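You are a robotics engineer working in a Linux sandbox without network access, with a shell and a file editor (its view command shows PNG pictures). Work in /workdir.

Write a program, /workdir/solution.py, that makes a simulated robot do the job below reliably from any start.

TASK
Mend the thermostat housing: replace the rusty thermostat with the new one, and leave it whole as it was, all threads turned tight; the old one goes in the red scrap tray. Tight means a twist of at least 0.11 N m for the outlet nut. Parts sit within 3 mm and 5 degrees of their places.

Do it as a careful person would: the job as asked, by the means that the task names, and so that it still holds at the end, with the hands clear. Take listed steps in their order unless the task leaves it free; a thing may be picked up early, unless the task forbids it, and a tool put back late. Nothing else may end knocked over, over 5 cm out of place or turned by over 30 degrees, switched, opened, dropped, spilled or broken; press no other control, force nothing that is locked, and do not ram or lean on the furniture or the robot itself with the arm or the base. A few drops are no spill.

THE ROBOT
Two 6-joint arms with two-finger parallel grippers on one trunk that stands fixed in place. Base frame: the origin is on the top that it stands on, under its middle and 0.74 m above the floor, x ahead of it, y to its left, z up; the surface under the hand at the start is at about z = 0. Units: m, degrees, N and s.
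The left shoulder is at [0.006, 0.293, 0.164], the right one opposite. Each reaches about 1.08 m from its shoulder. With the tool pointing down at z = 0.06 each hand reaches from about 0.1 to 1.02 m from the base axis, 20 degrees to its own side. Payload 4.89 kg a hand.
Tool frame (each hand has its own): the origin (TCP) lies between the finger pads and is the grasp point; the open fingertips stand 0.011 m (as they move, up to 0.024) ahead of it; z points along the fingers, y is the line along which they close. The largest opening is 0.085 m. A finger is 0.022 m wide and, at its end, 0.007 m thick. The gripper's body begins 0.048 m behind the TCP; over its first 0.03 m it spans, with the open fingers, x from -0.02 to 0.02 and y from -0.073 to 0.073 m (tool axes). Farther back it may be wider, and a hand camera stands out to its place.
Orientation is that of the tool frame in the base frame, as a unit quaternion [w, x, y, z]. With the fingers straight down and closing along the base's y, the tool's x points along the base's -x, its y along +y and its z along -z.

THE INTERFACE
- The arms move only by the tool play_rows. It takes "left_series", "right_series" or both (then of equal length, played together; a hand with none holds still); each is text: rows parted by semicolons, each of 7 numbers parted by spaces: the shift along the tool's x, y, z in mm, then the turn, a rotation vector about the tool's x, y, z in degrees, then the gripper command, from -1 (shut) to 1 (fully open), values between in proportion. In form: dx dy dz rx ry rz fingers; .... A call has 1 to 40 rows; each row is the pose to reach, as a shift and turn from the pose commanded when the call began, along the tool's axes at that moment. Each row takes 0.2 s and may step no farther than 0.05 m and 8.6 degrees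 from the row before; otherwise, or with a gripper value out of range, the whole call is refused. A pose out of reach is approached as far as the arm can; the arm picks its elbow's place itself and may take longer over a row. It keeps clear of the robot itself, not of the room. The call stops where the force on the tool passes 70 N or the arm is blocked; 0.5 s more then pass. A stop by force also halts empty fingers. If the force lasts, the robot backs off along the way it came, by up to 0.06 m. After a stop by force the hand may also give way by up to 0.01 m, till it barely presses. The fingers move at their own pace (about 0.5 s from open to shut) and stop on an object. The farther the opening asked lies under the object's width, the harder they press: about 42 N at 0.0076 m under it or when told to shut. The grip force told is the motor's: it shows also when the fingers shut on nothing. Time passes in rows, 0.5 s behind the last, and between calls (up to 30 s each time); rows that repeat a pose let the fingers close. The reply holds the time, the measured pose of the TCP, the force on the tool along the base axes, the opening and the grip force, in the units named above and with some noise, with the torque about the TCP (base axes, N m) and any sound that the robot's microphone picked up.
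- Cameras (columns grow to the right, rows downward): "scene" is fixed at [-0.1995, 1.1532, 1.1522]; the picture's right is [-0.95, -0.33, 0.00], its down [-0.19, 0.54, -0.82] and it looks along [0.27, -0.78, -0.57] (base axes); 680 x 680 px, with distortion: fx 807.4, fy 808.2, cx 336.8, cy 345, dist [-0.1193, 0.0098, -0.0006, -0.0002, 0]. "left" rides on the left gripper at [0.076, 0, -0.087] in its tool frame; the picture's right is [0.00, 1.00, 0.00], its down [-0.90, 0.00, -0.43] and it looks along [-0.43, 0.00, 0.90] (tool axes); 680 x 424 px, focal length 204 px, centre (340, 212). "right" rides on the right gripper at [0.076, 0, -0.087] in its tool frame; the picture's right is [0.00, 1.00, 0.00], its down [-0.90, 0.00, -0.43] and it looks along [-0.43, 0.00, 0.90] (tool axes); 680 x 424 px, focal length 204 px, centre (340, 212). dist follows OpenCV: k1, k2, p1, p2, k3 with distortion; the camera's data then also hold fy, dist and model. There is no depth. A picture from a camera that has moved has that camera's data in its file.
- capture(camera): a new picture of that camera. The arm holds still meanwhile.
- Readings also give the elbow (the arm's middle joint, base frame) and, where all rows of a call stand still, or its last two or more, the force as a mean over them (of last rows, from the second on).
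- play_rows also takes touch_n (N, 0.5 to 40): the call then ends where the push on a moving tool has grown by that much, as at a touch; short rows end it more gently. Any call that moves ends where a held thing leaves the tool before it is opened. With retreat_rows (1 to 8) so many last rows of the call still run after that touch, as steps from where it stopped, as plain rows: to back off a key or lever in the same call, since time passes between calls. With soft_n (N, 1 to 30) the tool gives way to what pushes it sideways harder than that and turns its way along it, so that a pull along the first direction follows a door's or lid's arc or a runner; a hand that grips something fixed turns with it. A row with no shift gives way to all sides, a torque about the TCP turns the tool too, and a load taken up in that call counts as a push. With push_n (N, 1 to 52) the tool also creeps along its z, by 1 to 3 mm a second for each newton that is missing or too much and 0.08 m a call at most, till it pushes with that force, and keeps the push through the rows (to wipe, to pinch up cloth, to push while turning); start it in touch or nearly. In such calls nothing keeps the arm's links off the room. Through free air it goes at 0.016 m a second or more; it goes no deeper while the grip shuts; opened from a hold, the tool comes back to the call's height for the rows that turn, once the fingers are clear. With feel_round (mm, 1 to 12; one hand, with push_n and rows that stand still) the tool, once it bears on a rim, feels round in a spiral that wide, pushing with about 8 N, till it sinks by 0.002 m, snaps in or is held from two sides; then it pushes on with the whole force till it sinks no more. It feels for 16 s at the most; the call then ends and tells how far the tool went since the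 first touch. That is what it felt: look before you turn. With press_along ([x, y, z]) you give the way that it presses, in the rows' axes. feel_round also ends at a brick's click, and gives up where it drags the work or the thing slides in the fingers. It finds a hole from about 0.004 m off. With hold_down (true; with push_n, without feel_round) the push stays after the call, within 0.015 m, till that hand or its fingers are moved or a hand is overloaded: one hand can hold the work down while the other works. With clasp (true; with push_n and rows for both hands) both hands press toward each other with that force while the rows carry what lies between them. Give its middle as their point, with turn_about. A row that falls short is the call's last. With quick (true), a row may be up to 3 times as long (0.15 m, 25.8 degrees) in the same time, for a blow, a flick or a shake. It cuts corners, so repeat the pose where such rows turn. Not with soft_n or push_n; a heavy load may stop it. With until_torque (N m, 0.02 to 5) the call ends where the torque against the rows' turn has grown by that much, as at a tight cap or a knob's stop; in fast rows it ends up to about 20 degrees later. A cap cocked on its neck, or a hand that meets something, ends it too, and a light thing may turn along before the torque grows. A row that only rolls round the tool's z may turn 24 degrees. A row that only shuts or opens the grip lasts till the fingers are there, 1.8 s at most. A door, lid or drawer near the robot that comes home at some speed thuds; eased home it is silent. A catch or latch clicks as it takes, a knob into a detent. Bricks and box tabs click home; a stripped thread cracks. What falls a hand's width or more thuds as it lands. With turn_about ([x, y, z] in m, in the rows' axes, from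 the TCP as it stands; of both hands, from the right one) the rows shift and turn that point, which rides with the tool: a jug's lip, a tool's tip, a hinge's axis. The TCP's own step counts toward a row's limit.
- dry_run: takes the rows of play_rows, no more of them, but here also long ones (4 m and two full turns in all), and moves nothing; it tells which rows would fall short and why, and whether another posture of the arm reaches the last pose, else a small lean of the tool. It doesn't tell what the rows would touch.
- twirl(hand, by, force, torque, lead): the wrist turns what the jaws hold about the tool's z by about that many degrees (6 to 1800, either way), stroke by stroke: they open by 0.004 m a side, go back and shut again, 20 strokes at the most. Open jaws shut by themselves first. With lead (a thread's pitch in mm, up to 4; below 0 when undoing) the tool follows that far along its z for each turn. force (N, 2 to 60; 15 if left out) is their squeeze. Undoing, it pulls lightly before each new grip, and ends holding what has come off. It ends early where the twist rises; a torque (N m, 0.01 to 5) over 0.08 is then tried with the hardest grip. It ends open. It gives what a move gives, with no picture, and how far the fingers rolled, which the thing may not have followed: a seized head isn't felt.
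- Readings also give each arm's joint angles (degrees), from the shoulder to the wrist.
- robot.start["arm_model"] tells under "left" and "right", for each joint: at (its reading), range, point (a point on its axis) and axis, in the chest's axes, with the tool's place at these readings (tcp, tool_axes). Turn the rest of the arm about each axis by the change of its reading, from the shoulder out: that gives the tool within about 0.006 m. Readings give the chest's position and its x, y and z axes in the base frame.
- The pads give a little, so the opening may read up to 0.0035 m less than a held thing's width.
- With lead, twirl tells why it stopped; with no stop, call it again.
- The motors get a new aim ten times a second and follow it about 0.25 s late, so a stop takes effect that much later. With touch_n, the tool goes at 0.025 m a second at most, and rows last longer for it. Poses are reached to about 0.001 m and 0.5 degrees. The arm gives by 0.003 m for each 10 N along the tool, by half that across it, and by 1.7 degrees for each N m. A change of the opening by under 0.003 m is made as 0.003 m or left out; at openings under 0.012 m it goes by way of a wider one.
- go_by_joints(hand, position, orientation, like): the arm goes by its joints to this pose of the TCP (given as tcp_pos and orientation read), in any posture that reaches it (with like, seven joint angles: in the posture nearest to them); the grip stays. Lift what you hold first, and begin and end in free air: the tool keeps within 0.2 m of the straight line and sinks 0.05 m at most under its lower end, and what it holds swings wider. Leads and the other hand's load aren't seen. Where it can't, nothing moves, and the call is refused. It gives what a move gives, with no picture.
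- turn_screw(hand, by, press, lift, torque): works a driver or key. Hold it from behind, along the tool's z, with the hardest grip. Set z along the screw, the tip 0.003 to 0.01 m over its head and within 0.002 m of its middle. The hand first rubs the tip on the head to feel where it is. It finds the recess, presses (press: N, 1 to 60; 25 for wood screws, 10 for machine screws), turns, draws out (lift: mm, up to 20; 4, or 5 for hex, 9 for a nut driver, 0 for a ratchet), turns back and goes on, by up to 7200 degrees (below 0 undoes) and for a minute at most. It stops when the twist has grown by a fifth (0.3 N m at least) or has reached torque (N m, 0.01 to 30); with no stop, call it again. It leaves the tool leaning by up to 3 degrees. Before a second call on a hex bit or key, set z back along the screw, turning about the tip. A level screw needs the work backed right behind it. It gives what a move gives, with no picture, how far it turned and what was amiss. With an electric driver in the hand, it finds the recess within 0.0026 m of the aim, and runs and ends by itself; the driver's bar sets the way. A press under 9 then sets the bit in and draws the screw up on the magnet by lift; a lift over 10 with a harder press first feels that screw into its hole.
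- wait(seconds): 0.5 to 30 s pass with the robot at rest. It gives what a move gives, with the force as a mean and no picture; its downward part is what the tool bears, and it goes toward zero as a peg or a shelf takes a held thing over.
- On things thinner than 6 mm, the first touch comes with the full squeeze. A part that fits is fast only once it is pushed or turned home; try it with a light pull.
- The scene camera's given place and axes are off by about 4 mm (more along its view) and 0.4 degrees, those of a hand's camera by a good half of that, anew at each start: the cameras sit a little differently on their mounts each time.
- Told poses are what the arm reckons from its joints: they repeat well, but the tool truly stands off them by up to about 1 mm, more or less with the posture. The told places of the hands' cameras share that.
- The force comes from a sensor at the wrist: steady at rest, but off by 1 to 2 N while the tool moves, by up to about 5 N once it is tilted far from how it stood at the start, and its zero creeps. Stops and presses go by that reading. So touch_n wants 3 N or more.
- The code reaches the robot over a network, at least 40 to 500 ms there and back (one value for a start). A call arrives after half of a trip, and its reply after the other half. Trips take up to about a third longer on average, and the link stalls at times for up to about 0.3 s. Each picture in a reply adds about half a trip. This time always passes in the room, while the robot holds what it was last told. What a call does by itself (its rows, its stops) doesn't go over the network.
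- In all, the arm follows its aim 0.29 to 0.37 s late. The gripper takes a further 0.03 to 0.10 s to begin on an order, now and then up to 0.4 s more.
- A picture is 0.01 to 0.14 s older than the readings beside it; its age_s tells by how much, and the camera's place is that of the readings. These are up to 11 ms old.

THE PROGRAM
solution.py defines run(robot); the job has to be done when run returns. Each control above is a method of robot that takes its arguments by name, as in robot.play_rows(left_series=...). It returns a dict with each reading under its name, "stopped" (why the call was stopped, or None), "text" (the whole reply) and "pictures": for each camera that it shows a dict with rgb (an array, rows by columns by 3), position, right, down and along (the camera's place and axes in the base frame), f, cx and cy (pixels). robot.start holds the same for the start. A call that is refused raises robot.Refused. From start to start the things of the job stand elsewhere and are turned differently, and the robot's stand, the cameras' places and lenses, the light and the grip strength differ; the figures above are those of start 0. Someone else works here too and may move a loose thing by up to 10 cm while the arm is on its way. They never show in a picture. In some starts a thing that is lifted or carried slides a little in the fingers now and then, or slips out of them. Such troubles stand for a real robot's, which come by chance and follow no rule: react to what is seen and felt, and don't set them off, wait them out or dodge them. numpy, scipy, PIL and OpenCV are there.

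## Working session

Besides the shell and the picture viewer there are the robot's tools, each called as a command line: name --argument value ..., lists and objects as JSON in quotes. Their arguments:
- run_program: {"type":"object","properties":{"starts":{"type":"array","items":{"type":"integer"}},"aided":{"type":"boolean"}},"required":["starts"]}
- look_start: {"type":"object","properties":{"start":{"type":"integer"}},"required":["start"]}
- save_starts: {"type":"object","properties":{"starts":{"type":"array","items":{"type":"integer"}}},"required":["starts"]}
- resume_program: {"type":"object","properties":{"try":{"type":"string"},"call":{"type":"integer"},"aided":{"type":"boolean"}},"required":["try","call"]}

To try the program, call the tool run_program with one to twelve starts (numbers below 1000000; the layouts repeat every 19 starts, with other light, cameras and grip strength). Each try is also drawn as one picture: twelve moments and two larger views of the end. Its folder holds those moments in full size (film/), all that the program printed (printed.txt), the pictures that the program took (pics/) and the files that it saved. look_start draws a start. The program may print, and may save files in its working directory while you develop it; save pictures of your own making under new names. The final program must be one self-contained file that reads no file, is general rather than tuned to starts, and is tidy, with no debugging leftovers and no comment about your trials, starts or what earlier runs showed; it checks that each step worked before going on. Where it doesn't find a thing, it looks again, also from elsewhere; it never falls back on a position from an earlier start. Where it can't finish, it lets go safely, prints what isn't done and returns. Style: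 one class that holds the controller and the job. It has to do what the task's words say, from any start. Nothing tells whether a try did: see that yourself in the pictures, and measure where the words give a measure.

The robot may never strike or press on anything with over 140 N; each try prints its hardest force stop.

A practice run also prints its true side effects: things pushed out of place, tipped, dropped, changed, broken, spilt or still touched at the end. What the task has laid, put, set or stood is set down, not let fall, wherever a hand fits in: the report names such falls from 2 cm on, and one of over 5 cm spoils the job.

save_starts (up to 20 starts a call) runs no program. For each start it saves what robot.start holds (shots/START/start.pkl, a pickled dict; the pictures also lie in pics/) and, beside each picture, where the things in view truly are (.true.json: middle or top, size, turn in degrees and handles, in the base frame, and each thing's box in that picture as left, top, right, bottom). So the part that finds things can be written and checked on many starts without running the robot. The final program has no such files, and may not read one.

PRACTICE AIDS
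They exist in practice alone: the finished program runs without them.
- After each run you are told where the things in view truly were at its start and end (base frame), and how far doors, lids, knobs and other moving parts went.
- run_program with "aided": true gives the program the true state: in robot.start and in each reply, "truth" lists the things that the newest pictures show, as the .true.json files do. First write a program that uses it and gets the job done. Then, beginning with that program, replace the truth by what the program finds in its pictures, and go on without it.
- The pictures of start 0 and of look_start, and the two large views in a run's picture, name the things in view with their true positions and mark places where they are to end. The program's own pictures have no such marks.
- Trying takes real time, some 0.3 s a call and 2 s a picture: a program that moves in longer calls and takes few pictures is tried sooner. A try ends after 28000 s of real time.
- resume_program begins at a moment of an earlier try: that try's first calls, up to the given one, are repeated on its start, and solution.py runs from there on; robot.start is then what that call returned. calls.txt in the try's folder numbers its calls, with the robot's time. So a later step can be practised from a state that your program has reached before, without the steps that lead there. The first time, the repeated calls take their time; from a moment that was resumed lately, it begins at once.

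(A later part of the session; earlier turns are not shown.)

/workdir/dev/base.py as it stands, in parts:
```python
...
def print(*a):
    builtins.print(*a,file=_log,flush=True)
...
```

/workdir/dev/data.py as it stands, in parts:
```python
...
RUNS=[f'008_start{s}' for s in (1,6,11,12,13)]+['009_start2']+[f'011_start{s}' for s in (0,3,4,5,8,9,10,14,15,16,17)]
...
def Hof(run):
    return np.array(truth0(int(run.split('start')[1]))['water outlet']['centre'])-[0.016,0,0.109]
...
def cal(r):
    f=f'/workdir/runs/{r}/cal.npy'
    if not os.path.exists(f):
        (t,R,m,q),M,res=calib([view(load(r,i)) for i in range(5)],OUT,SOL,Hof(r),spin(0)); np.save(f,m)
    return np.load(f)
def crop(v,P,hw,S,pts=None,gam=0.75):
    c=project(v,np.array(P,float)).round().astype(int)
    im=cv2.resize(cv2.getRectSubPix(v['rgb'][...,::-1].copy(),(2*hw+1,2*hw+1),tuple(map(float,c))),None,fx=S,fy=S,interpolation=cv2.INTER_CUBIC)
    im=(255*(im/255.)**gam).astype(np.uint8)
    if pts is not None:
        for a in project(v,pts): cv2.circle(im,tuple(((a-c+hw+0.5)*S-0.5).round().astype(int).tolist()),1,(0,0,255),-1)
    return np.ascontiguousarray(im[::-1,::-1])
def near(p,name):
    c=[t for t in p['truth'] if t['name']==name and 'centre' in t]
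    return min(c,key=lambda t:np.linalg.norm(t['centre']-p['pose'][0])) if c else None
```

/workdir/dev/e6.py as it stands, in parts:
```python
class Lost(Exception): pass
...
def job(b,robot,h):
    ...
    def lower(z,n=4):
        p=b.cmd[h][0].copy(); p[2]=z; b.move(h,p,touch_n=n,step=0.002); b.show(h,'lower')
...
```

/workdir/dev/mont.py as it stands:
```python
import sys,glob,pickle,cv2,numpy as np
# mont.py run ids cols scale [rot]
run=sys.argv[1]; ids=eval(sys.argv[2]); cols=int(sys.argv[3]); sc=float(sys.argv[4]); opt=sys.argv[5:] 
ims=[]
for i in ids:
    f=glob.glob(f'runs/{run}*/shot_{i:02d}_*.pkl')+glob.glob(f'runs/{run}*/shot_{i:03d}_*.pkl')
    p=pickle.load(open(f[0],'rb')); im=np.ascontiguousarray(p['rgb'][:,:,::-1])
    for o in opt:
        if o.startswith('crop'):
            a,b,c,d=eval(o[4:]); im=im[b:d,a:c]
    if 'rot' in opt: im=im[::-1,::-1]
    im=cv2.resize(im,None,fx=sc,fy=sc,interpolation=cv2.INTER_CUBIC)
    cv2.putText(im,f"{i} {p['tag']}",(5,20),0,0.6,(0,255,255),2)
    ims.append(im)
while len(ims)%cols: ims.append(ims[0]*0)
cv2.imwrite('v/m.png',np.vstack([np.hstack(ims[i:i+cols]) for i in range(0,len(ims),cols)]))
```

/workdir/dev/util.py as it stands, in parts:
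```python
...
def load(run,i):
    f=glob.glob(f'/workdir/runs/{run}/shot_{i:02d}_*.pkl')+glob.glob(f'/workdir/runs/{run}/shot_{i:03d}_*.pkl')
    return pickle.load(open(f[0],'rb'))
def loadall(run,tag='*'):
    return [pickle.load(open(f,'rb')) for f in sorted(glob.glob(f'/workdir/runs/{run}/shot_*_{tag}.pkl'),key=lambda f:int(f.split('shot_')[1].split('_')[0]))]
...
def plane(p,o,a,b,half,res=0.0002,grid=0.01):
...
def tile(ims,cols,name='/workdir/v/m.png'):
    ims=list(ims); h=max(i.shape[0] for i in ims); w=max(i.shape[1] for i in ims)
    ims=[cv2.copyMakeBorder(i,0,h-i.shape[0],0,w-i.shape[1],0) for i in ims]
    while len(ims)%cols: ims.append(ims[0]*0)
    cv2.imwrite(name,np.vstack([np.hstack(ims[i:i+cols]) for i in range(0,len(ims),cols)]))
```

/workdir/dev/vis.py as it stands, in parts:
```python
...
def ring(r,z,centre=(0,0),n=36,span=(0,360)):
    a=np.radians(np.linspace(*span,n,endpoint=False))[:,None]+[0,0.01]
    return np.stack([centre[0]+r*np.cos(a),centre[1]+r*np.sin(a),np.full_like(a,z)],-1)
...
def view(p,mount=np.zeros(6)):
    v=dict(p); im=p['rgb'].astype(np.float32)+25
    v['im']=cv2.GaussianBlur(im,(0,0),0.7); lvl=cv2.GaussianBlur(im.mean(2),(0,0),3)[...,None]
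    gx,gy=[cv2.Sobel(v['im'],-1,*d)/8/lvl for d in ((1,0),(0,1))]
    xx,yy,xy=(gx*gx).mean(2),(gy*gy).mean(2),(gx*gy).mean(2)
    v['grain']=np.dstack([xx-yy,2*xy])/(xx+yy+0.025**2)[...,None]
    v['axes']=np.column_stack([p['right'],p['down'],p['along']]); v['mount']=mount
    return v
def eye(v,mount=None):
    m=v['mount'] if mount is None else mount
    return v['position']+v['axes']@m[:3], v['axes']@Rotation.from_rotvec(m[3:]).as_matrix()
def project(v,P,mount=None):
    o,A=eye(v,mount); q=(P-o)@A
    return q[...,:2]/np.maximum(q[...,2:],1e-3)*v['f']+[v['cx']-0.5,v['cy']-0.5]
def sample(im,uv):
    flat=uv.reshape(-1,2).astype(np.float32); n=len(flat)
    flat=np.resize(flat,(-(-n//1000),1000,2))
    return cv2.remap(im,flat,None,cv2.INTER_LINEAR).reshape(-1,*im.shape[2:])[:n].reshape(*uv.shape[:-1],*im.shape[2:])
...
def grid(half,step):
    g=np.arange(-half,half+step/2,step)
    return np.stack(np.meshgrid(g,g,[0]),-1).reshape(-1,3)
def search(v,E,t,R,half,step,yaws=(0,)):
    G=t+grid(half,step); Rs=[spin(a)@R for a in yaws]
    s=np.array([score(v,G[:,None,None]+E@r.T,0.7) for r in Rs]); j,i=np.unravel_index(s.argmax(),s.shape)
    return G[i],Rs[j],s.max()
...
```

```bash
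cd /workdir && head -20 runs/013_start8/log.txt | grep -v "^tot" | cut -c1-170; python dev/mont.py 013_start8 "[0,5,6,7,8,9,10,11]" 4 0.6 rot; grep -B8 -m1 "exact 3" runs/013_start14/log.txt | cut -c1-170; python - <<'E'
import sys; sys.path.insert(0,'/workdir/dev')
from data import *
print([(p['tag'],len(p['truth'] or [])) for p in loadall('013_start8')])
a=cv2.imread('/workdir/v/m.png'); b=cv2.imread('/workdir/runs/013_start14/film.png'); b=cv2.resize(b,None,fx=a.shape[1]/b.shape[1],fy=a.shape[1]/b.shape[1]); cv2.imwrite('/workdir/v/m.png',np.vstack([a,b[-820:]]))
E
```

```text
nutgrip t 25.3 p [0.306  0.1224 0.1082] e [-60.   0.   0.] F [-0.6, -0.1, 0.8] M [0.02, -0.07, 0.0] w 0.013 16.9 J7 -30.0 
first t 26.9 p [0.306  0.1224 0.1083] e [-35.7   0.    0.1] F [-0.3, -0.7, 0.7] M [0.12, -0.04, -0.01] w 0.0133 17.0 J7 -5.6 
pull t 107.3 p [0.3062 0.1226 0.1153] e [-35.6  -0.1  -0.1] F [0.3, -0.6, -10.0] M [-0.01, -0.13, 0.0] w 0.013 27.9 J7 -5.7 
pull t 111.8 p [0.3059 0.1226 0.1186] e [-35.4  -0.1   0.1] F [-0.3, -0.6, -0.3] M [0.1, -0.06, -0.01] w 0.013 28.2 J7 -5.3 
off t 113.1 p [0.3058 0.123  0.1303] e [-35.4  -0.1   0.1] F [-0.6, -0.1, -0.1] M [0.01, -0.08, -0.02] w 0.013 28.2 J7 -5.3 
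    held outlet nut [0.306, 0.123, 0.108] -65.0 0 rel [-0.1  0.1 22.3] w 0.013 28.2 t 113.1
   not seen outlet nut
nutgrip t 132.4 p [0.3857 0.0696 0.1084] e [-0.1  0.1  0.1] F [-0.3, -0.5, 0.3] M [0.1, -0.04, 0.02] w 0.013 16.4 J7 30.7 
first t 134.0 p [0.3857 0.0695 0.1085] e [30.   0.1  0. ] F [-0.6, -0.5, 0.4] M [0.06, -0.07, 0.0] w 0.0133 16.6 J7 60.8 
lift t 468.9 p [0.3302 0.0698 0.1397] e [-89.8   0.3  -0.2] F [0.0, -0.3, -1.2] M [0.03, -0.01, -0.03] w 0.012 31.9 J7 -55.1 
    held rusty thermostat [0.33, 0.07, 0.103] -90.0 0 rel [-0.  -0.1 36.7] w 0.012 31.9 t 468.9
      exact 94.71 0.41
    fallhigh rusty thermostat [0.271, -0.29, 0.026] 1.0 0 rel [-98.6  -0.5 255.6] w 0.0848 0.1 t 482.6
    fallmid rusty thermostat [0.271, -0.29, 0.026] 1.0 0 rel [ -0.4  -0.6 154.1] w 0.0848 0.0 t 484.7
    fall rusty thermostat [0.271, -0.29, 0.026] 1.0 0 rel [ 0.4  0.3 83.5] w 0.0848 0.0 t 488.7
    fall rusty thermostat [0.271, -0.29, 0.026] 1.0 0 rel [ 0.  -0.8 83.8] w 0.0848 0.0 t 494.2
    fall rusty thermostat [0.271, -0.29, 0.026] 1.0 0 rel [-0.5 -0.  83.6] w 0.0848 0.1 t 499.1
      exact 337.71 337.71
[('survey', 9), ('top', 11), ('cal', 10), ('cal', 10), ('cal', 10), ('overnut', 10), ('held', 10), ('fallhigh', 0), ('overnut', 0), ('held', 0), ('fallhigh', 0), ('overnut', 0), ('held', 0), ('fallhigh', 0), ('nonuts', 0), ('held', 0), ('held', 0), ('fallhigh', 0), ('old', 0), ('held', 0), ('held', 0), ('fallhigh', 0), ('new', 0)]
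```

View /workdir/v/m.png

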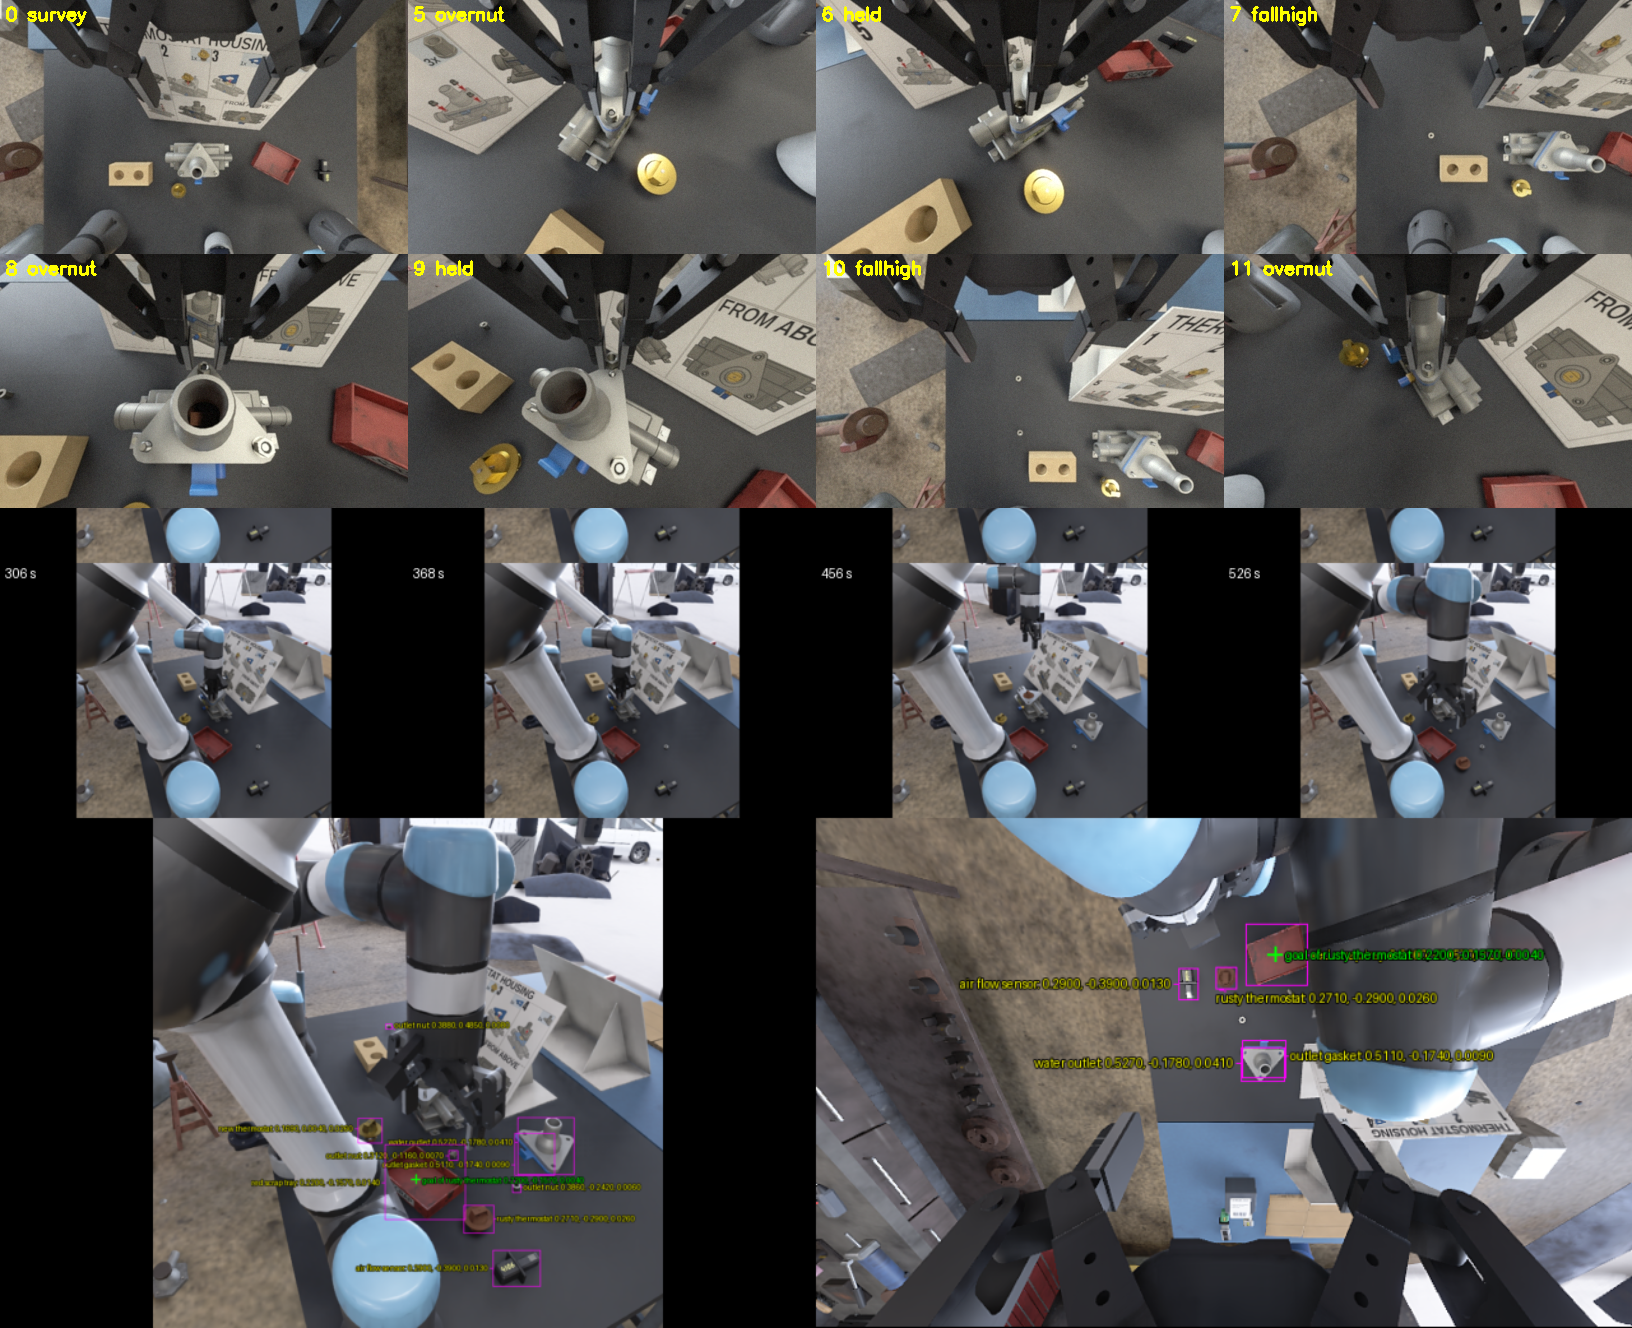

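```bash
cd /workdir && python - <<'E'
import sys,re; sys.path.insert(0,'dev')
from data import *
for r in ['011_start%d'%s for s in (0,4,5,9,10,16,17)]:
    L=open(f'runs/{r}/log.txt').read().split('\n'); cap=None
    for i,l in enumerate(L):
        if l.startswith('feel'):
            k=next(x for x in L[i:] if 'held' in x); cap=float(re.search(r'\] (\S+) ',k)[1]); st=[]
        if l.startswith('step'):
            m=re.search(r'M \[.*, (\S+)\] w (\S+) (\S+)',l); st.append([float(x) for x in m.groups()])
        if 'nutdone' in l:
            y=float(re.search(r'\] (\S+) ',l)[1]); st=np.array(st)
            print(r[4:],'past',(cap-y+180)%360-180,'grip',st[0,2],'M',' '.join('%d'%round(100*x) for x in st[:,0]),'w',int(st[0,1]*1e4),int(st[-1,1]*1e4))
ims=[]
for r in ['013_start%d'%s for s in (3,7,14,15,18)]:
    m=cal(r); P=[p for p in loadall(r) if p['tag'] in('fall','fallmid')]
    for p in P:
        t=near(p,'outlet nut')
        if t and t['tilt']>10 and np.linalg.norm((t['centre']-p['pose'][0])[:2])<0.01: ims.append(crop(view(p,m),t['centre'],18,4))
tile(ims,12)
E
```

```text
start0 past 17.0 grip 41.7 M 17 19 20 19 26 26 21 25 33 31 36 25 24 33 w 131 141
start0 past 19.0 grip 42.2 M 8 9 14 17 24 20 22 27 23 30 29 23 20 23 w 131 136
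start0 past 20.0 grip 41.9 M 8 14 14 18 22 23 22 24 26 24 29 30 33 25 w 131 136
start4 past 15.0 grip 34.0 M 25 20 22 28 28 35 19 27 20 25 27 26 20 17 w 132 144
start4 past 15.0 grip 33.6 M 12 12 16 18 22 26 27 24 35 29 31 18 26 25 w 132 140
start4 past 16.0 grip 33.9 M 14 20 20 22 20 21 26 24 28 25 24 22 23 21 w 132 140
start5 past 18.0 grip 41.4 M 15 19 23 21 27 29 26 24 33 37 27 34 33 36 w 131 141
start5 past 19.0 grip 42.0 M 23 15 21 23 19 32 27 36 31 25 27 24 22 25 w 131 141
start5 past 18.0 grip 41.7 M 17 16 17 21 17 22 24 29 33 26 35 35 33 20 w 131 141
start9 past 10.0 grip 26.9 M 9 16 13 20 24 21 16 20 25 18 19 14 17 18 w 131 144
start9 past 11.0 grip 26.5 M 13 11 14 16 17 18 24 17 20 17 17 15 16 14 w 131 144
start9 past 12.0 grip 26.7 M 12 14 6 15 16 21 18 20 19 16 16 22 18 13 w 131 144
start10 past 11.0 grip 28.8 M 11 11 11 14 16 21 23 19 16 17 18 22 15 15 w 133 144
start10 past 13.0 grip 28.4 M 14 9 12 16 24 22 19 14 20 23 17 23 16 12 w 133 144
start10 past 14.0 grip 29.0 M 8 12 17 16 15 16 19 21 16 19 18 16 14 21 w 133 144
start16 past 16.0 grip 35.7 M 11 8 13 19 20 27 22 19 28 26 25 30 28 31 w 131 141
start16 past 16.0 grip 36.0 M 8 13 14 13 21 12 20 24 21 22 35 22 21 22 w 131 141
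start16 past 25.0 grip 35.5 M 12 18 12 17 10 13 11 11 10 11 8 6 6 2 w 147 147
start17 past 11.0 grip 27.7 M 14 14 15 19 22 19 20 20 21 22 19 19 14 12 w 133 143
start17 past 12.0 grip 27.7 M 13 14 15 18 26 21 19 23 17 23 19 19 18 16 w 133 143
start17 past 13.0 grip 27.8 M 15 17 15 19 19 23 19 18 18 23 19 16 16 16 w 133 143
```

View /workdir/v/m.png

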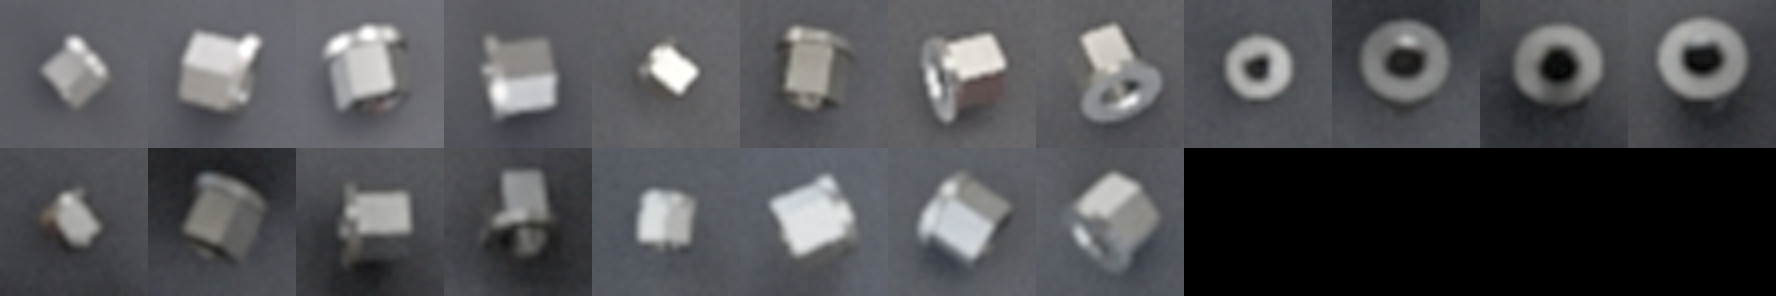

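```bash
cd /workdir && python - <<'E'
import sys,re; sys.path.insert(0,'dev')
from data import *
S={}
for r in RUNS+['013_start7','013_start18']:
    m=cal(r); v=view(load(r,0),m)
    G=grid(0.3,0.01)*[0.6,1.3,1]+[0.28,0.05,0]; c=sample(v['rgb'].astype(np.float32),project(v,G)); med=np.median(c,0); gain=med.mean()/med
    S.setdefault('table',[]).append([*gain,med.mean()])
    for p in loadall(r):
        if p['tag'] not in('survey','top','old','fallhigh','fall','thigh','new','oldset'): continue
        v=view(p,m); hsv=cv2.cvtColor((p['rgb']*gain).astype(np.float32),cv2.COLOR_RGB2HSV); raw=cv2.cvtColor(p['rgb'].astype(np.float32),cv2.COLOR_RGB2HSV)
        for t in p['truth']:
            if 'centre' not in t: continue
            c=np.array(t['centre']); n=t['name']
            if n=='new thermostat' or (n=='rusty thermostat' and (p['tag']=='old' or c[2]<0.04)): P=c+ring(0.02,0.005)[:,0]
            elif n=='red scrap tray': P=c+ring(0.03,0)[:,0]
            elif n=='thermostat stand': P=c+ring(0.008,0.017)[:,0]
            elif n=='outlet gasket' and p['tag']=='top': P=c+[-0.056,0,0]+ring(0.004,-0.006)[:,0]
            else: continue
            uv=project(v,P).round().astype(int)
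            if uv[:,1].max()>220 or uv.min()<0 or uv[:,0].max()>679 or np.linalg.norm((c-p['position'])[:2])>p['position'][2]: continue
            a=hsv[uv[:,1],uv[:,0]]; a[:,0]=(a[:,0]+60)%360-60; b=raw[uv[:,1],uv[:,0]]; b[:,0]=(b[:,0]+60)%360-60
            S.setdefault(n,[]).append(np.r_[np.median(a,0),np.median(b,0)[:2]])
for n,a in S.items(): print(n,len(a),*[np.percentile(a,q,axis=0).round(2) for q in (0,10,90,100)])
import pickle
s=pickle.load(open('shots/0/start.pkl','rb')); print(s['arm_model']['left'])
print([pickle.load(open(f'shots/{i}/start.pkl','rb'))['left_tcp_pos'] for i in range(0,19,3)],[pickle.load(open(f'shots/{i}/start.pkl','rb'))['right_tcp_pos'] for i in range(0,19,3)],[k for k in s if 'chest' in k])
E
```

```text
table 19 [ 0.96  1.    0.91 55.09] [ 0.97  1.01  0.94 62.98] [ 1.04  1.03  1.02 74.67] [ 1.09  1.03  1.03 83.29]
new thermostat 44 [35.63  0.04 81.92 33.03  0.  ] [42.81  0.48 97.59 42.16  0.45] [ 49.88   0.65 230.87  50.29   0.65] [191.84   0.68 278.78  60.     0.69]
red scrap tray 28 [ 4.39  0.34 83.48 -8.11  0.28] [ 5.9   0.39 87.5  -0.43  0.36] [ 13.78   0.52 156.84   9.15   0.5 ] [ 18.2    0.53 159.74  14.17   0.55]
outlet gasket 19 [212.79   0.43 118.2  214.74   0.41] [213.96   0.44 129.43 216.09   0.44] [216.5    0.51 172.82 219.2    0.55] [216.8    0.54 183.96 219.62   0.58]
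thermostat stand 34 [ 37.06   0.27 164.89  33.33   0.21] [ 38.59   0.28 181.74  34.65   0.23] [ 44.38   0.35 219.9   42.52   0.35] [ 47.11   0.37 234.51  43.75   0.37]
rusty thermostat 13 [20.34  0.41 74.76 16.05  0.4 ] [20.38  0.43 79.09 16.47  0.4 ] [ 21.45   0.48 113.84  19.39   0.48] [ 21.62   0.5  120.14  21.82   0.53]
{'at': [22.99, 0.71, 0.01, 82.94, 83.69, 89.98, 22.97], 'range': [[-170.0, 170.0], [-95.0, 112.0], [0.0, 0.0], [2.0, 164.0], [-66.0, 273.0], [-170.0, 170.0], [-175.0, 175.0]], 'point': [[0.06, 0.42, 0.0], [0.0061, 0.293, 0.0], [0.0061, 0.293, 0.0], [0.0621, 0.4115, 0.425], [0.4208, 0.2593, 0.4683], [0.3712, 0.1424, 0.4683], [0.4633, 0.1033, 0.3684]], 'axis': [[0.0, 0.0, -1.0], [0.3906, 0.9206, 0.0], [0.0, 0.0, 0.0], [0.3906, 0.9206, 0.0], [-0.3906, -0.9206, 0.0], [0.9206, -0.3906, 0.0006], [-0.0004, 0.0006, 1.0]], 'slides': [False, False, False, False, False, False, False], 'tcp': [0.4634, 0.1032, 0.2263], 'tool_axes': [[-1.0, 0.0003, -0.0004], [0.0003, 1.0, -0.0006], [0.0004, -0.0006, -1.0]]}
[[0.4635, 0.1032, 0.3904], [0.4627, 0.1057, 0.4038], [0.5089, 0.5099, 0.3931], [0.588, 0.3071, 0.3679], [0.5599, 0.0327, 0.3282], [0.5056, 0.244, 0.3559], [0.4757, 0.4276, 0.4147]] [[0.504, -0.2462, 0.388], [0.473, -0.3018, 0.3768], [0.5598, -0.043, 0.3469], [0.5168, -0.2187, 0.4044], [0.5041, -0.4956, 0.3699], [0.4613, -0.1096, 0.4098], [0.4744, 0.0155, 0.4149]] ['chest position', 'chest axes']
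```

```bash
cd /workdir && cat runs/*/log.txt runs/*/printed.txt 2>/dev/null | grep -i "felt\|feel\|sank\|spiral\|two sides" | grep -v "^feel t" | sed 's/[0-9][0-9.]*/N/g' | sort | uniq -c | sort -rn | cut -c1-420 | head -8; grep -h -A3 -B3 "sank\|two sides" runs/00[3-7]*/printed.txt | cut -c1-260 | head -20; cat runs/*/log.txt runs/*/printed.txt 2>/dev/null | grep -i "fall short\|in reach" | cut -c1-400 | head -4
python - <<'E'
import sys; sys.path.insert(0,'dev')
from data import *
r='011_start0'; m=cal(r); H=Hof(r); ims=[]
def pl(v,o,a,b,half):
    o1,A=eye(v); p=dict(v,position=o1,right=A[:,0],down=A[:,1],along=A[:,2]); return plane(p,o,a,b,half,res=0.0005,grid=0.02)
ims.append(pl(view(load(r,1),m),H+[0,0,0.035],[0,-1,0],[-1,0,0],0.13))
ims.append(pl(view(load(r,22),m),H+[0,0,0.035],[0,-1,0],[-1,0,0],0.13))
ims.append(pl(view(load(r,23),m),H+[0,0,0.01],[0,-1,0],[-1,0,0],0.13))
tile(ims,3)
E
```

```text
-78.0 {'stopped': None, 'every row is in reach': '', 'pictures': {}}
102.0 {'stopped': None, 'every row is in reach': '', 'pictures': {}}
1.0 {'stopped': None, 'every row is in reach': '', 'pictures': {}}
-179.0 {'stopped': None, 'every row is in reach': '', 'pictures': {}}
```

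View /workdir/v/m.png

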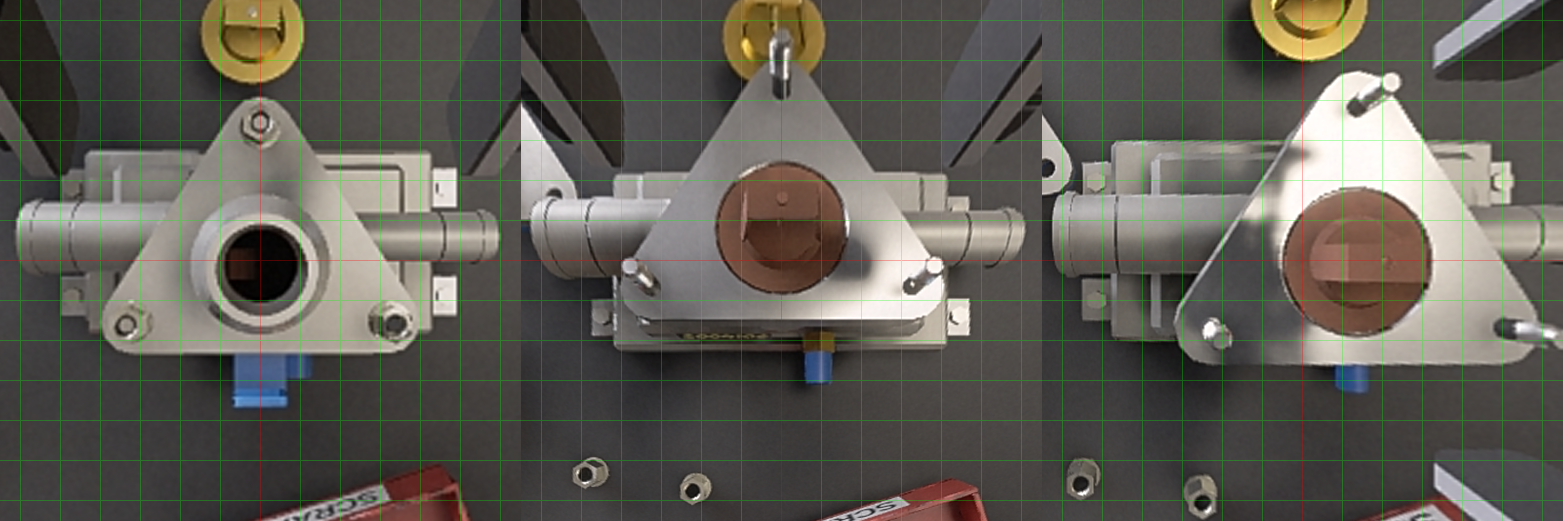

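Create /workdir/dev/main.py:
```python
"""Mend the thermostat housing: swap the rusty thermostat for the new one.

The left hand does the work and its camera does the looking. Parts are modelled as a few convex
solids whose edges are fitted to the pictures. Poses are 4 x 4 matrices in the base frame; a
part's origin is the middle of its foot. A stance is the tool's (x, y, z, yaw, lean): with yaw
and lean 0 the fingers point down and close along y. Units: m, degrees, N.
"""
from itertools import product
from types import SimpleNamespace

import cv2
import numpy as np
from numpy.linalg import inv, norm
from scipy import ndimage
from scipy.optimize import least_squares
from scipy.spatial import ConvexHull
from scipy.spatial.transform import Rotation

UP = np.array([0.0, 0.0, 1.0])
RISE = np.array([0.0, 0.0, 1.0, 0.0, 0.0])
OPEN = 0.085
YAW_RANGE = (-205, 135)

# The housing, in its own frame: the origin lies on the bench under the thermostat's seat.
STUDS = np.array([[-0.024, 0.053, 0.0], [0.056, 0.0, 0.0], [-0.024, -0.053, 0.0]])
THERMOSTAT_SEAT, GASKET_SEAT, NUT_SEAT = 0.037, 0.068, 0.080
LEAD, THREAD = 0.00125 / 360, 2160
TIGHT_ENOUGH, TIGHT = 0.13, 0.22

# Colours, as (least hue, greatest hue, least saturation).
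RED, RUST, BRASS, BLUE = (-25, 17, 0.22), (10, 30, 0.3), (31, 65, 0.42), (195, 235, 0.36)

# The plan of the bench in front of the robot.
CELL = 0.004
PLAN = np.mgrid[-0.1:0.8:CELL, -0.6:0.7:CELL, 0:1][..., 0].transpose(1, 2, 0)


def frame(position=(0, 0, 0), yaw=0.0, tilt=0.0, roll=0.0):
    pose = np.eye(4)
    pose[:3, :3] = Rotation.from_euler("ZYZ", [yaw, tilt, roll], degrees=True).as_matrix()
    pose[:3, 3] = position
    return pose


def placed(pose, points):
    return np.asarray(points) @ pose[:3, :3].T + pose[:3, 3]


def yaw_of(pose):
    return (np.degrees(np.arctan2(-pose[0, 1], pose[1, 1])) + 215) % 360 - 215


def tilt_of(pose):
    return np.degrees(np.arccos(np.clip(pose[2, 2], -1, 1)))


def tool(stance):
    return frame(stance[:3], stance[3], 180 - stance[4])


def stance_of(pose):
    return np.r_[pose[:3, 3], yaw_of(pose), np.degrees(np.arctan2(-pose[2, 0], -pose[2, 2]))]


def fingertip(opening):
    """How far the fingertips stand ahead of the TCP."""
    return 0.0242 - 0.0132 * (opening / OPEN) ** 3


def block(xs, ys, zs):
    return np.array(list(product(xs, ys, zs)), float)


def turned(*profile, sides=24, about=((0, 0, 0),)):
    """The corners of a round or many-sided shape, from its (radius, height) pairs."""
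    angles = np.arange(sides) * 2 * np.pi / sides
    corners = [[r * np.cos(a), r * np.sin(a), z] for r, z in profile for a in angles]
    return np.vstack([np.add(corners, middle) for middle in about])


def shape(solids, lines=(), spacing=0.003):
    """Convex solids and closed lines; an edge sample is a point, a way and two face normals."""
    def samples(a, b, one, other):
        count = max(1, round(norm(b - a) / spacing))
        return [[a + (b - a) * (i + 0.5) / count, (b - a) / norm(b - a), one, other]
                for i in range(count)]

    edges, planes = [], []
    for corners in solids:
        hull = ConvexHull(corners)
        normals = hull.equations[:, :3]
        planes.append(np.unique(hull.equations.round(6), axis=0))
        for (face, k), other in np.ndenumerate(hull.neighbors):
            if face < other and normals[face] @ normals[other] < 0.9999:
                ends = corners[np.delete(hull.simplices[face], k)]
                edges += samples(*ends, normals[face], normals[other])
    for line in lines:
        for a, b in zip(line, np.roll(line, 1, axis=0)):
            edges += samples(a, b, UP, -UP)
    corners = np.vstack(solids)
    return dict(solids=solids, planes=planes, edges=np.array(edges), corners=corners,
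                height=corners[:, 2].max(), radius=norm(corners[:, :2], axis=1).max())


def make_part(name, colour, form, **handling):
    """grasp: the fingertips' place on the part; rests: the (tilt, roll) it can fall over to."""
    usual = dict(symmetry=360, grasp_yaws=(0,), rests=(), pose=None, seat=None, hold=None)
    return SimpleNamespace(name=name, colour=colour, **form, **{**usual, **handling})


def make_nut(name):
    form = shape([turned((0.0085, 0), (0.0085, 0.002)),
                  turned((0.0075, 0.002), (0.0075, 0.012), sides=6)],
                 [turned((0.0042, 0.012)), turned((0.0042, 0))], spacing=0.0014)
    return make_part(name, None, form, symmetry=60, grasp=(0, 0, 0.0038), width=0.013,
                     opening=0.023, grasp_yaws=range(0, 360, 60), rim=0.001, undone=0.0,
                     rests=((180, 0), (96, 0), (100, 30)))


def make_thermostat(name, colour):
    bridge = np.vstack([block((-half, half), (-0.006, 0.006), [z])
                        for half, z in ((0.0155, 0.036), (0.0128, 0.05))])
    form = shape([turned((0.012, 0), (0.012, 0.03)), turned((0.0255, 0.03), (0.0255, 0.031)),
                  turned((0.0175, 0.031), (0.016, 0.036)), bridge], spacing=0.002)
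    return make_part(name, colour, form, symmetry=180, grasp=(0, 0, 0.0388), width=0.012,
                     opening=0.026, grasp_yaws=(0, 180), rim=0.0305,
                     rests=tuple(product((66, 128), (0, 45, 90, 135))))


def make_outlet():
    form = shape([turned((0.0134, 0.003), (0.0134, 0.012), about=STUDS),
                  turned((0.027, 0.012), (0.027, 0.027), (0.016, 0.045)),
                  turned((0.0162, 0.045), (0.0162, 0.079))], [turned((0.0131, 0.079))])
    return make_part("outlet", None, form, grasp=(0, 0, 0.043), width=0.0335, opening=0.06,
                     grasp_yaws=(0, -45, 45))


def make_gasket():
    form = shape([turned((0.0134, 0), (0.0134, 0.003), about=STUDS),
                  block((-0.0555, -0.037), (-0.011, 0.011), (0, 0.003)),
                  block((-0.0585, -0.0555), (-0.011, 0.011), (0, 0.017))])
    return make_part("gasket", BLUE, form, grasp=(-0.057, 0, 0.006), width=0.003, opening=0.016,
                     grasp_yaws=(-90, 90), loose=False)


def make_tray():
    rim = block((-0.065, 0.065), (-0.045, 0.045), [0.028])[[0, 1, 3, 2]]
    form = shape([block((-0.065, 0.065), (-0.045, 0.045), (0, 0.028))], [rim], spacing=0.005)
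    return make_part("scrap tray", RED, form, symmetry=180)


def housing_solids():
    return [block((-0.04, 0.06), (-0.11, 0.11), (0, 0.025)),
            block((-0.008, 0.032), (-0.122, 0.122), (0, 0.056)),
            block((-0.062, 0), (-0.03, -0.01), (0, 0.05)),
            turned((0.0134, 0), (0.0134, GASKET_SEAT), about=STUDS),
            *(turned((0.005, 0), (0.005, 0.09), about=[stud]) for stud in STUDS)]


def finger_solids(opening):
    """The palm, the pads and the finger links in the tool frame, as clouds of points."""
    tip, half = fingertip(opening), opening / 2
    pad = block((-0.011, 0.011), (half, half + 0.014), (tip, tip - 0.044))
    knuckle = block((-0.018, 0, 0.018), (half, half + 0.017, half + 0.034), [tip - 0.044])
    root = block((-0.018, 0, 0.018), (0.01, 0.04, 0.066 + opening / 10), [-0.068])
    link = np.vstack(np.linspace(knuckle, root, 4))
    palm = block((-0.02, 0, 0.02), (-0.04, -0.02, 0, 0.02, 0.04), (-0.048, -0.1))
    return [palm, pad, link, pad * [1, -1, 1], link * [1, -1, 1]]


def cells(points):
    index = np.rint((np.asarray(points)[..., :2] - PLAN[0, 0, :2]) / CELL).astype(int)
    return tuple(np.moveaxis(np.clip(index, 0, np.array(PLAN.shape[:2]) - 1), -1, 0))


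def distances(point):
    """How far each cell of the plan lies from a point."""
    return norm(PLAN[..., :2] - np.asarray(point)[:2], axis=-1)


def paint(image, pixels, value):
    hull = cv2.convexHull(np.rint(np.clip(pixels, -4000, 4000)).astype(np.int32))
    cv2.fillConvexPoly(image, hull, float(value))


def sample(image, pixels):
    """The image's values at any array of (column, row) places; 0 outside it."""
    count = pixels.size // 2
    table = np.resize(pixels.astype(np.float32), (count // 500 + 1, 500, 2))
    values = cv2.remap(image, table, None, cv2.INTER_LINEAR).reshape(-1, *image.shape[2:])
    return values[:count].reshape(*pixels.shape[:-1], *image.shape[2:])


def nudge(amounts):
    """The pose for a shift and a rotation vector in radians."""
    pose = frame(amounts[:3])
    pose[:3, :3] = Rotation.from_rotvec(amounts[3:]).as_matrix()
    return pose


class ThermostatJob:
    """The controller and the job. A step that goes wrong raises RuntimeError and is redone."""

    def __init__(self, robot):
        self.robot, self.state = robot, robot.start
        self.hand = self.aim = self.opening = None
        self.bases = [np.array(robot.start["arm_model"][side]["point"][0][:2])
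                      for side in ("left", "right")]
        self.mount = np.eye(4)
        self.views, self.clutter, self.heights = [], None, np.full(PLAN.shape[:2], 0.27)
        self.housing = self.load = None
        self.release_lean = 0.0
        self.nuts = [make_nut(f"{side} nut") for side in ("left", "far", "right")]
        self.old = make_thermostat("rusty thermostat", RUST)
        self.new = make_thermostat("new thermostat", BRASS)
        self.outlet, self.gasket, self.tray = make_outlet(), make_gasket(), make_tray()

    # ---- Moving ----

    def use(self, hand):
        self.hand = hand
        self.aim, self.opening = self.measured(), self.reading("gripper_width")

    def reading(self, name):
        return self.state[f"{self.hand}_{name}"]

    def measured(self):
        pose = frame(self.reading("tcp_pos"))
        pose[:3, :3] = Rotation.from_quat(np.roll(self.reading("orientation"), -1)).as_matrix()
        return pose

    @property
    def stance(self):
        return stance_of(self.aim)

    def series(self, path):
        rows = []
        for stance, opening in path:
            step = inv(self.aim) @ tool(stance)
            turn = Rotation.from_matrix(step[:3, :3]).as_rotvec(degrees=True)
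            numbers = *step[:3, 3] * 1000, *turn, min(1, 2 * opening / OPEN - 1)
            rows.append(" ".join(f"{number:.3f}" for number in numbers))
        return {f"{self.hand}_series": "; ".join(rows)}

    def play(self, path, **options):
        """Play (stance, opening) rows; True if they ended at the touch or torque asked for."""
        self.state = self.robot.play_rows(**self.series(path), **options)
        stopped, measured = self.state["stopped"] or "", self.measured()
        self.aim, self.opening = tool(path[-1][0]), path[-1][1]
        if "measured one" in stopped or "feel_round" in options:
            self.aim = measured
        elif stopped or "push_n" in options:
            self.aim[2, 3] = measured[2, 3]
        if self.load and self.reading("gripper_width") < 0.4 * self.load.width:
            lost, self.load = self.load, None
            lost.pose = frame((measured @ lost.hold)[:3, 3] * [1, 1, 0])
            raise RuntimeError(f"the {lost.name} slipped out of the fingers")
        if stopped and "asked" not in stopped and "feel_round" not in options:
            raise RuntimeError(stopped)
        if norm(measured[:3, 3] - self.aim[:3, 3]) > 0.012:
            self.aim = measured
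            raise RuntimeError("the arm fell short of its aim")
        return bool(stopped)

    def go(self, stance, opening=None):
        """A straight, eased move through free air."""
        opening = self.opening if opening is None else opening
        limits = np.array([0.024 if self.load else 0.045, 8.0])
        way = stance - self.stance
        count = int(np.ceil(1.5 * max(*[norm(way[:3]), norm(way[3:])] / limits, 0.1)))
        legs = -(-count // 28)
        for end in np.linspace(self.stance, stance, legs + 1)[1:]:
            start, s = self.stance, np.r_[np.linspace(0, 1, -(-count // legs) + 1)[1:], 1]
            self.play([(start + (end - start) * k, opening) for k in s * s * (3 - 2 * s)])
        error = inv(self.aim) @ self.measured()
        error = np.r_[error[:3, 3], Rotation.from_matrix(error[:3, :3]).as_rotvec()]
        self.aim = self.aim @ nudge(error * (1.0 if norm(error[:3]) > 0.0012 else 0.4))

    def settle(self, stance):
        """Go to a stance, and again if the hand is still a little off it."""
        for _ in range(3):
            self.go(stance)
            if norm(self.measured()[:3, 3] - stance[:3]) < 0.0008:
                break

    def fly(self, stance, opening=None):
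        """Go to a stance over whatever stands in the way."""
        widest = max(self.opening, opening or 0)
        height = max(self.lowest(on_way, widest) for on_way in np.linspace(self.stance, stance, 50))
        if self.stance[2] < height - 0.001:
            self.go(self.stance + RISE * (height - self.stance[2]))
        self.go(stance + RISE * max(0, height - stance[2]), opening)
        if norm(self.measured()[:3, 3] - stance[:3]) > 0.0008:
            self.settle(stance)

    def creep(self, height, force=4):
        """Go straight up or down to a height, slowly; True if a touch came first."""
        start = self.stance
        count = int(np.clip(np.ceil(abs(height - start[2]) / 0.0025), 1, 40))
        path = np.linspace(start, start + RISE * (height - start[2]), count + 1)[1:]
        return self.play([(stance, self.opening) for stance in path], touch_n=force)

    def press(self, force, **options):
        self.play([(self.stance, self.opening)] * 2, push_n=force, **options)

    def grip(self, opening):
        self.play([(self.stance, opening)] * 2)
        return self.reading("gripper_width")

    def resistance(self, shift):
        """The force with which the thing in the fingers holds against a small shift."""
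        start = self.stance
        self.play([(start + np.r_[shift, 0, 0], 0)] * 3)
        pulled = np.array(self.reading("ft_force"))
        self.play([(start, 0)] * 3)
        return (self.reading("ft_force") - pulled) @ shift / norm(shift)

    def twist(self):
        """The mean torque about the vertical with which a thing resists a clockwise turn."""
        readings = [self.reading("moment")[2]]
        for _ in range(3):
            self.state = self.robot.wait(seconds=0.5)
            readings.append(self.reading("moment")[2])
        return np.mean(readings)

    def reachable(self, stance):
        if not YAW_RANGE[0] <= stance[3] <= YAW_RANGE[1]:
            return False
        path = [*np.linspace(self.stance, stance + 0.06 * RISE, 6)[1:], stance]
        reply = self.robot.dry_run(**self.series([(on_way, self.opening) for on_way in path]))
        return "every row is in reach" in reply["text"]

    def lowest(self, stance, opening):
        """The least height of the TCP at which hand, wrist and load clear the bench's things."""
        pose = tool(stance)
        body = [*finger_solids(opening),
                block(np.linspace(-0.055, 0.1, 9), (-0.018, 0.018), (-0.083, -0.11)),
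                turned((0.04, -0.105), (0.04, -0.14), (0.045, -0.18), sides=12)]
        if self.load:
            body.append(placed(self.load.hold, self.load.corners))
        wrist = placed(pose, -0.242 * UP)
        dx, dy = self.bases[0] - wrist[:2]
        joints = block(np.linspace(-0.06, 0.2, 9), np.linspace(-0.13, 0.11, 8), [-0.06])
        points = np.vstack([placed(pose, np.vstack(body)),
                            placed(frame(wrist, np.degrees(np.arctan2(dy, dx))), joints)])
        return stance[2] + (self.heights[cells(points)] - points[:, 2]).max()

    # ---- Seeing ----

    def look(self):
        picture = self.robot.capture(camera=self.hand)["pictures"][self.hand]
        camera = frame(picture["position"])
        camera[:3, :3] = np.column_stack([picture[axis] for axis in ("right", "down", "along")])
        rgb = picture["rgb"].astype(np.float32)
        view = SimpleNamespace(camera=camera, f=picture["f"],
                               centre=np.array([picture["cx"], picture["cy"]]) - 0.5,
                               image=cv2.GaussianBlur(rgb, (0, 0), 0.7),
                               clear=np.ones(rgb.shape[:2], np.float32))
        blocking = finger_solids(self.reading("gripper_width"))
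        if self.load:
            blocking.append(placed(self.load.hold, self.load.corners))
        for corners in blocking:
            paint(view.clear, self.project(view, placed(self.measured(), corners)), 0)
        view.clear = cv2.erode(view.clear, np.ones((5, 5)))
        view.hsv = cv2.cvtColor(view.image, cv2.COLOR_RGB2HSV)
        level = cv2.GaussianBlur(rgb.mean(2), (0, 0), 3)[..., None] + 25
        gx, gy = (cv2.Sobel(view.image, -1, *way) / 8 / level for way in ((1, 0), (0, 1)))
        xx, yy, xy = (gx * gx).mean(2), (gy * gy).mean(2), (gx * gy).mean(2)
        grain = np.dstack([xx - yy, 2 * xy]) * (view.clear / (xx + yy + 0.025 ** 2))[..., None]
        view.grain = cv2.GaussianBlur(grain, (0, 0), 0.6)
        return view

    def project(self, view, points, mount=None):
        seen = placed(inv(view.camera @ (self.mount if mount is None else mount)), points)
        return seen[..., :2] / np.maximum(seen[..., 2:], 0.001) * view.f + view.centre

    @staticmethod
    def coloured(view, colour):
        hue, saturation, value = cv2.split(view.hsv)
        fits = (hue - colour[0]) % 360 <= colour[1] - colour[0]
        return (fits & (saturation >= colour[2]) & (value > 35)).astype(np.float32)

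    def outline(self, part, view, pose):
        """The part's edges that a view should show: points, their pixels and the ways across."""
        eye = (inv(pose) @ view.camera @ self.mount)[:3, 3]
        points, ways, one, other = part.edges.transpose(1, 0, 2)
        front = [((eye - points) * normal).sum(1) > 0 for normal in (one, other)]
        shown = (front[0] != front[1]) | (front[0] & ((one * other).sum(1) < 0.7))
        points, ways = points[shown], ways[shown]
        pixels = self.project(view, placed(pose, points))
        shown = sample(view.clear, pixels) > 0.5
        for planes in part.planes:
            slope = (eye - points) @ planes[:, :3].T + 1e-12
            cut = -(points @ planes[:, :3].T + planes[:, 3] + 0.0002) / slope
            shown &= np.where(slope < 0, cut, 0).max(1) >= np.where(slope > 0, cut, 1).min(1)
        along = self.project(view, placed(pose, points + 0.0001 * ways)) - pixels
        across = along[:, ::-1] * [1, -1] / (norm(along, axis=1, keepdims=True) + 1e-12)
        return points[shown], pixels[shown], across[shown]

    def search(self, part, views, poses, shifts, detail=80):
        """(score, pose) for each pose at its best shift, best first; a perfect match scores 1."""
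        results = []
        for pose in poses:
            scores = 0
            for view in views:
                points, _, across = self.outline(part, view, pose)
                every = len(points) // detail + 1
                (x, y), points = across[::every].T, placed(pose, points[::every])
                grain = sample(view.grain, self.project(view, points + shifts[:, None]))
                agreement = grain[..., 0] @ (x * x - y * y) + grain[..., 1] @ (2 * x * y)
                scores = scores + agreement / max(len(points), 25) / len(views)
            results.append((scores.max(), frame(shifts[scores.argmax()]) @ pose))
        return sorted(results, key=lambda result: -result[0])

    def match(self, part, view, pose, reach):
        """For each edge point: the nearest edge in the picture, the way across and a weight."""
        points, pixels, across = self.outline(part, view, pose)
        steps = np.arange(-reach - 0.5, reach + 0.51, 0.25)
        profile = sample(view.image, pixels[:, None] + across[:, None] * steps[:, None])
        profile /= profile.mean((1, 2), keepdims=True) + 25
        slope, steps = norm(profile[:, 4:] - profile[:, :-4], axis=2), steps[2:-2]
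        slope *= slope == ndimage.maximum_filter1d(slope, 3, mode="constant", cval=9)
        best = np.argmax(np.sqrt(slope) * np.exp(-0.5 * (steps / reach) ** 2), axis=1)
        weights = np.clip(slope[np.arange(len(best)), best] / 0.08 - 0.2, 0, 1)
        return points, pixels + across * steps[best, None], across * weights[:, None]

    def misfit(self, views, matches, pose, scale, mount=None):
        """How many pixels each matched edge lies off, with the far ones damped."""
        gaps = np.hstack([((self.project(view, placed(pose, points), mount) - pixels) * across).sum(1)
                          for view, (points, pixels, across) in zip(views, matches)])
        return np.sign(gaps) * scale * np.sqrt(np.log1p((gaps / scale) ** 2))

    def refine(self, part, views, pose, tilts=True):
        """Draw a pose onto the edges in the views; gives (score, pose)."""
        middle = frame(placed(pose, UP * part.height / 2))
        start, amounts = inv(middle) @ pose, np.zeros(6)
        leeway = np.array([0.005, 0.005, 0.003, 0.06 * tilts, 0.06 * tilts, 0.15])
        for reach in (3, 2, 1.5, 1.5):
            matches = [self.match(part, view, pose, reach) for view in views]
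            amounts = least_squares(lambda x: np.r_[x, self.misfit(
                views, matches, middle @ nudge(x * leeway) @ start, reach / 4)],
                amounts, max_nfev=12).x
            pose = middle @ nudge(amounts * leeway) @ start
        return self.search(part, views, [pose], np.zeros((1, 3)), detail=1000)[0]

    def recognise(self, part, views, guess):
        """The part's pose if the views show it near a point, upright or fallen over."""
        best = 0, None
        for tilt, roll in ((0, 0), *part.rests):
            rest = frame(tilt=tilt, roll=roll)
            rest[:2, 3] = -placed(rest, UP * part.height / 2)[:2]
            rest[2, 3] = -placed(rest, part.corners)[:, 2].min() if tilt else 0
            yaws = np.arange(0, 360 if tilt % 180 else part.symmetry,
                             np.clip(0.17 / part.radius, 4, 15))
            span = np.linspace(-0.012, 0.012, 21)
            found = self.search(part, views, [frame(guess, yaw) @ rest for yaw in yaws],
                                block(span, span, [0]))
            tilts = len(views) > 1 and (part.radius > 0.02 or tilt % 180 > 0)
            best = max(best, *(self.refine(part, views, pose, tilts) for _, pose in found[:3]),
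                       key=lambda result: result[0])
        return best

    def suggest(self, part):
        """Places on the bench where the survey shows something of the part's size and colour."""
        evidence = 0
        for view in self.views:
            if part.colour:
                likeness = self.coloured(view, part.colour)
            else:
                likeness = np.float32((view.ceiling > 0.1) & (view.hsv[..., 2] > 0.8 * view.bench))
            height = part.height / 2 if part.colour else 0.008
            seen = sample(likeness * view.clear, self.project(view, PLAN + UP * height))
            sigma = min(0.6 * part.radius + 0.003, 0.03) / CELL
            xx, xy, yy = (ndimage.gaussian_filter(seen, sigma, order) * sigma ** 2
                          for order in ((2, 0), (1, 1), (0, 2)))
            evidence = evidence + np.maximum(0, -(xx + yy) / 2 - np.hypot((xx - yy) / 2, xy))
        evidence *= self.clutter < part.height + 2 * part.radius + 0.06
        for other in self.nuts:
            if other is not part and part.colour is None:
                evidence *= distances(other.pose[:2, 3]) > 0.012
        peaks = (evidence == ndimage.maximum_filter(evidence, 7)) & (evidence > 0.1)
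        return PLAN[peaks][np.argsort(-evidence[peaks])]

    def survey(self, shift=0.0):
        """Look down from three places and work out how high things stand on the bench."""
        sides = (0.32, 0.06, -0.2)
        self.views = []
        for y in sides if self.stance[1] > 0.06 else sides[::-1]:
            self.fly(np.array([0.47 + shift, y + shift, 0.36, 0, -25.5]), 0 if self.load else OPEN)
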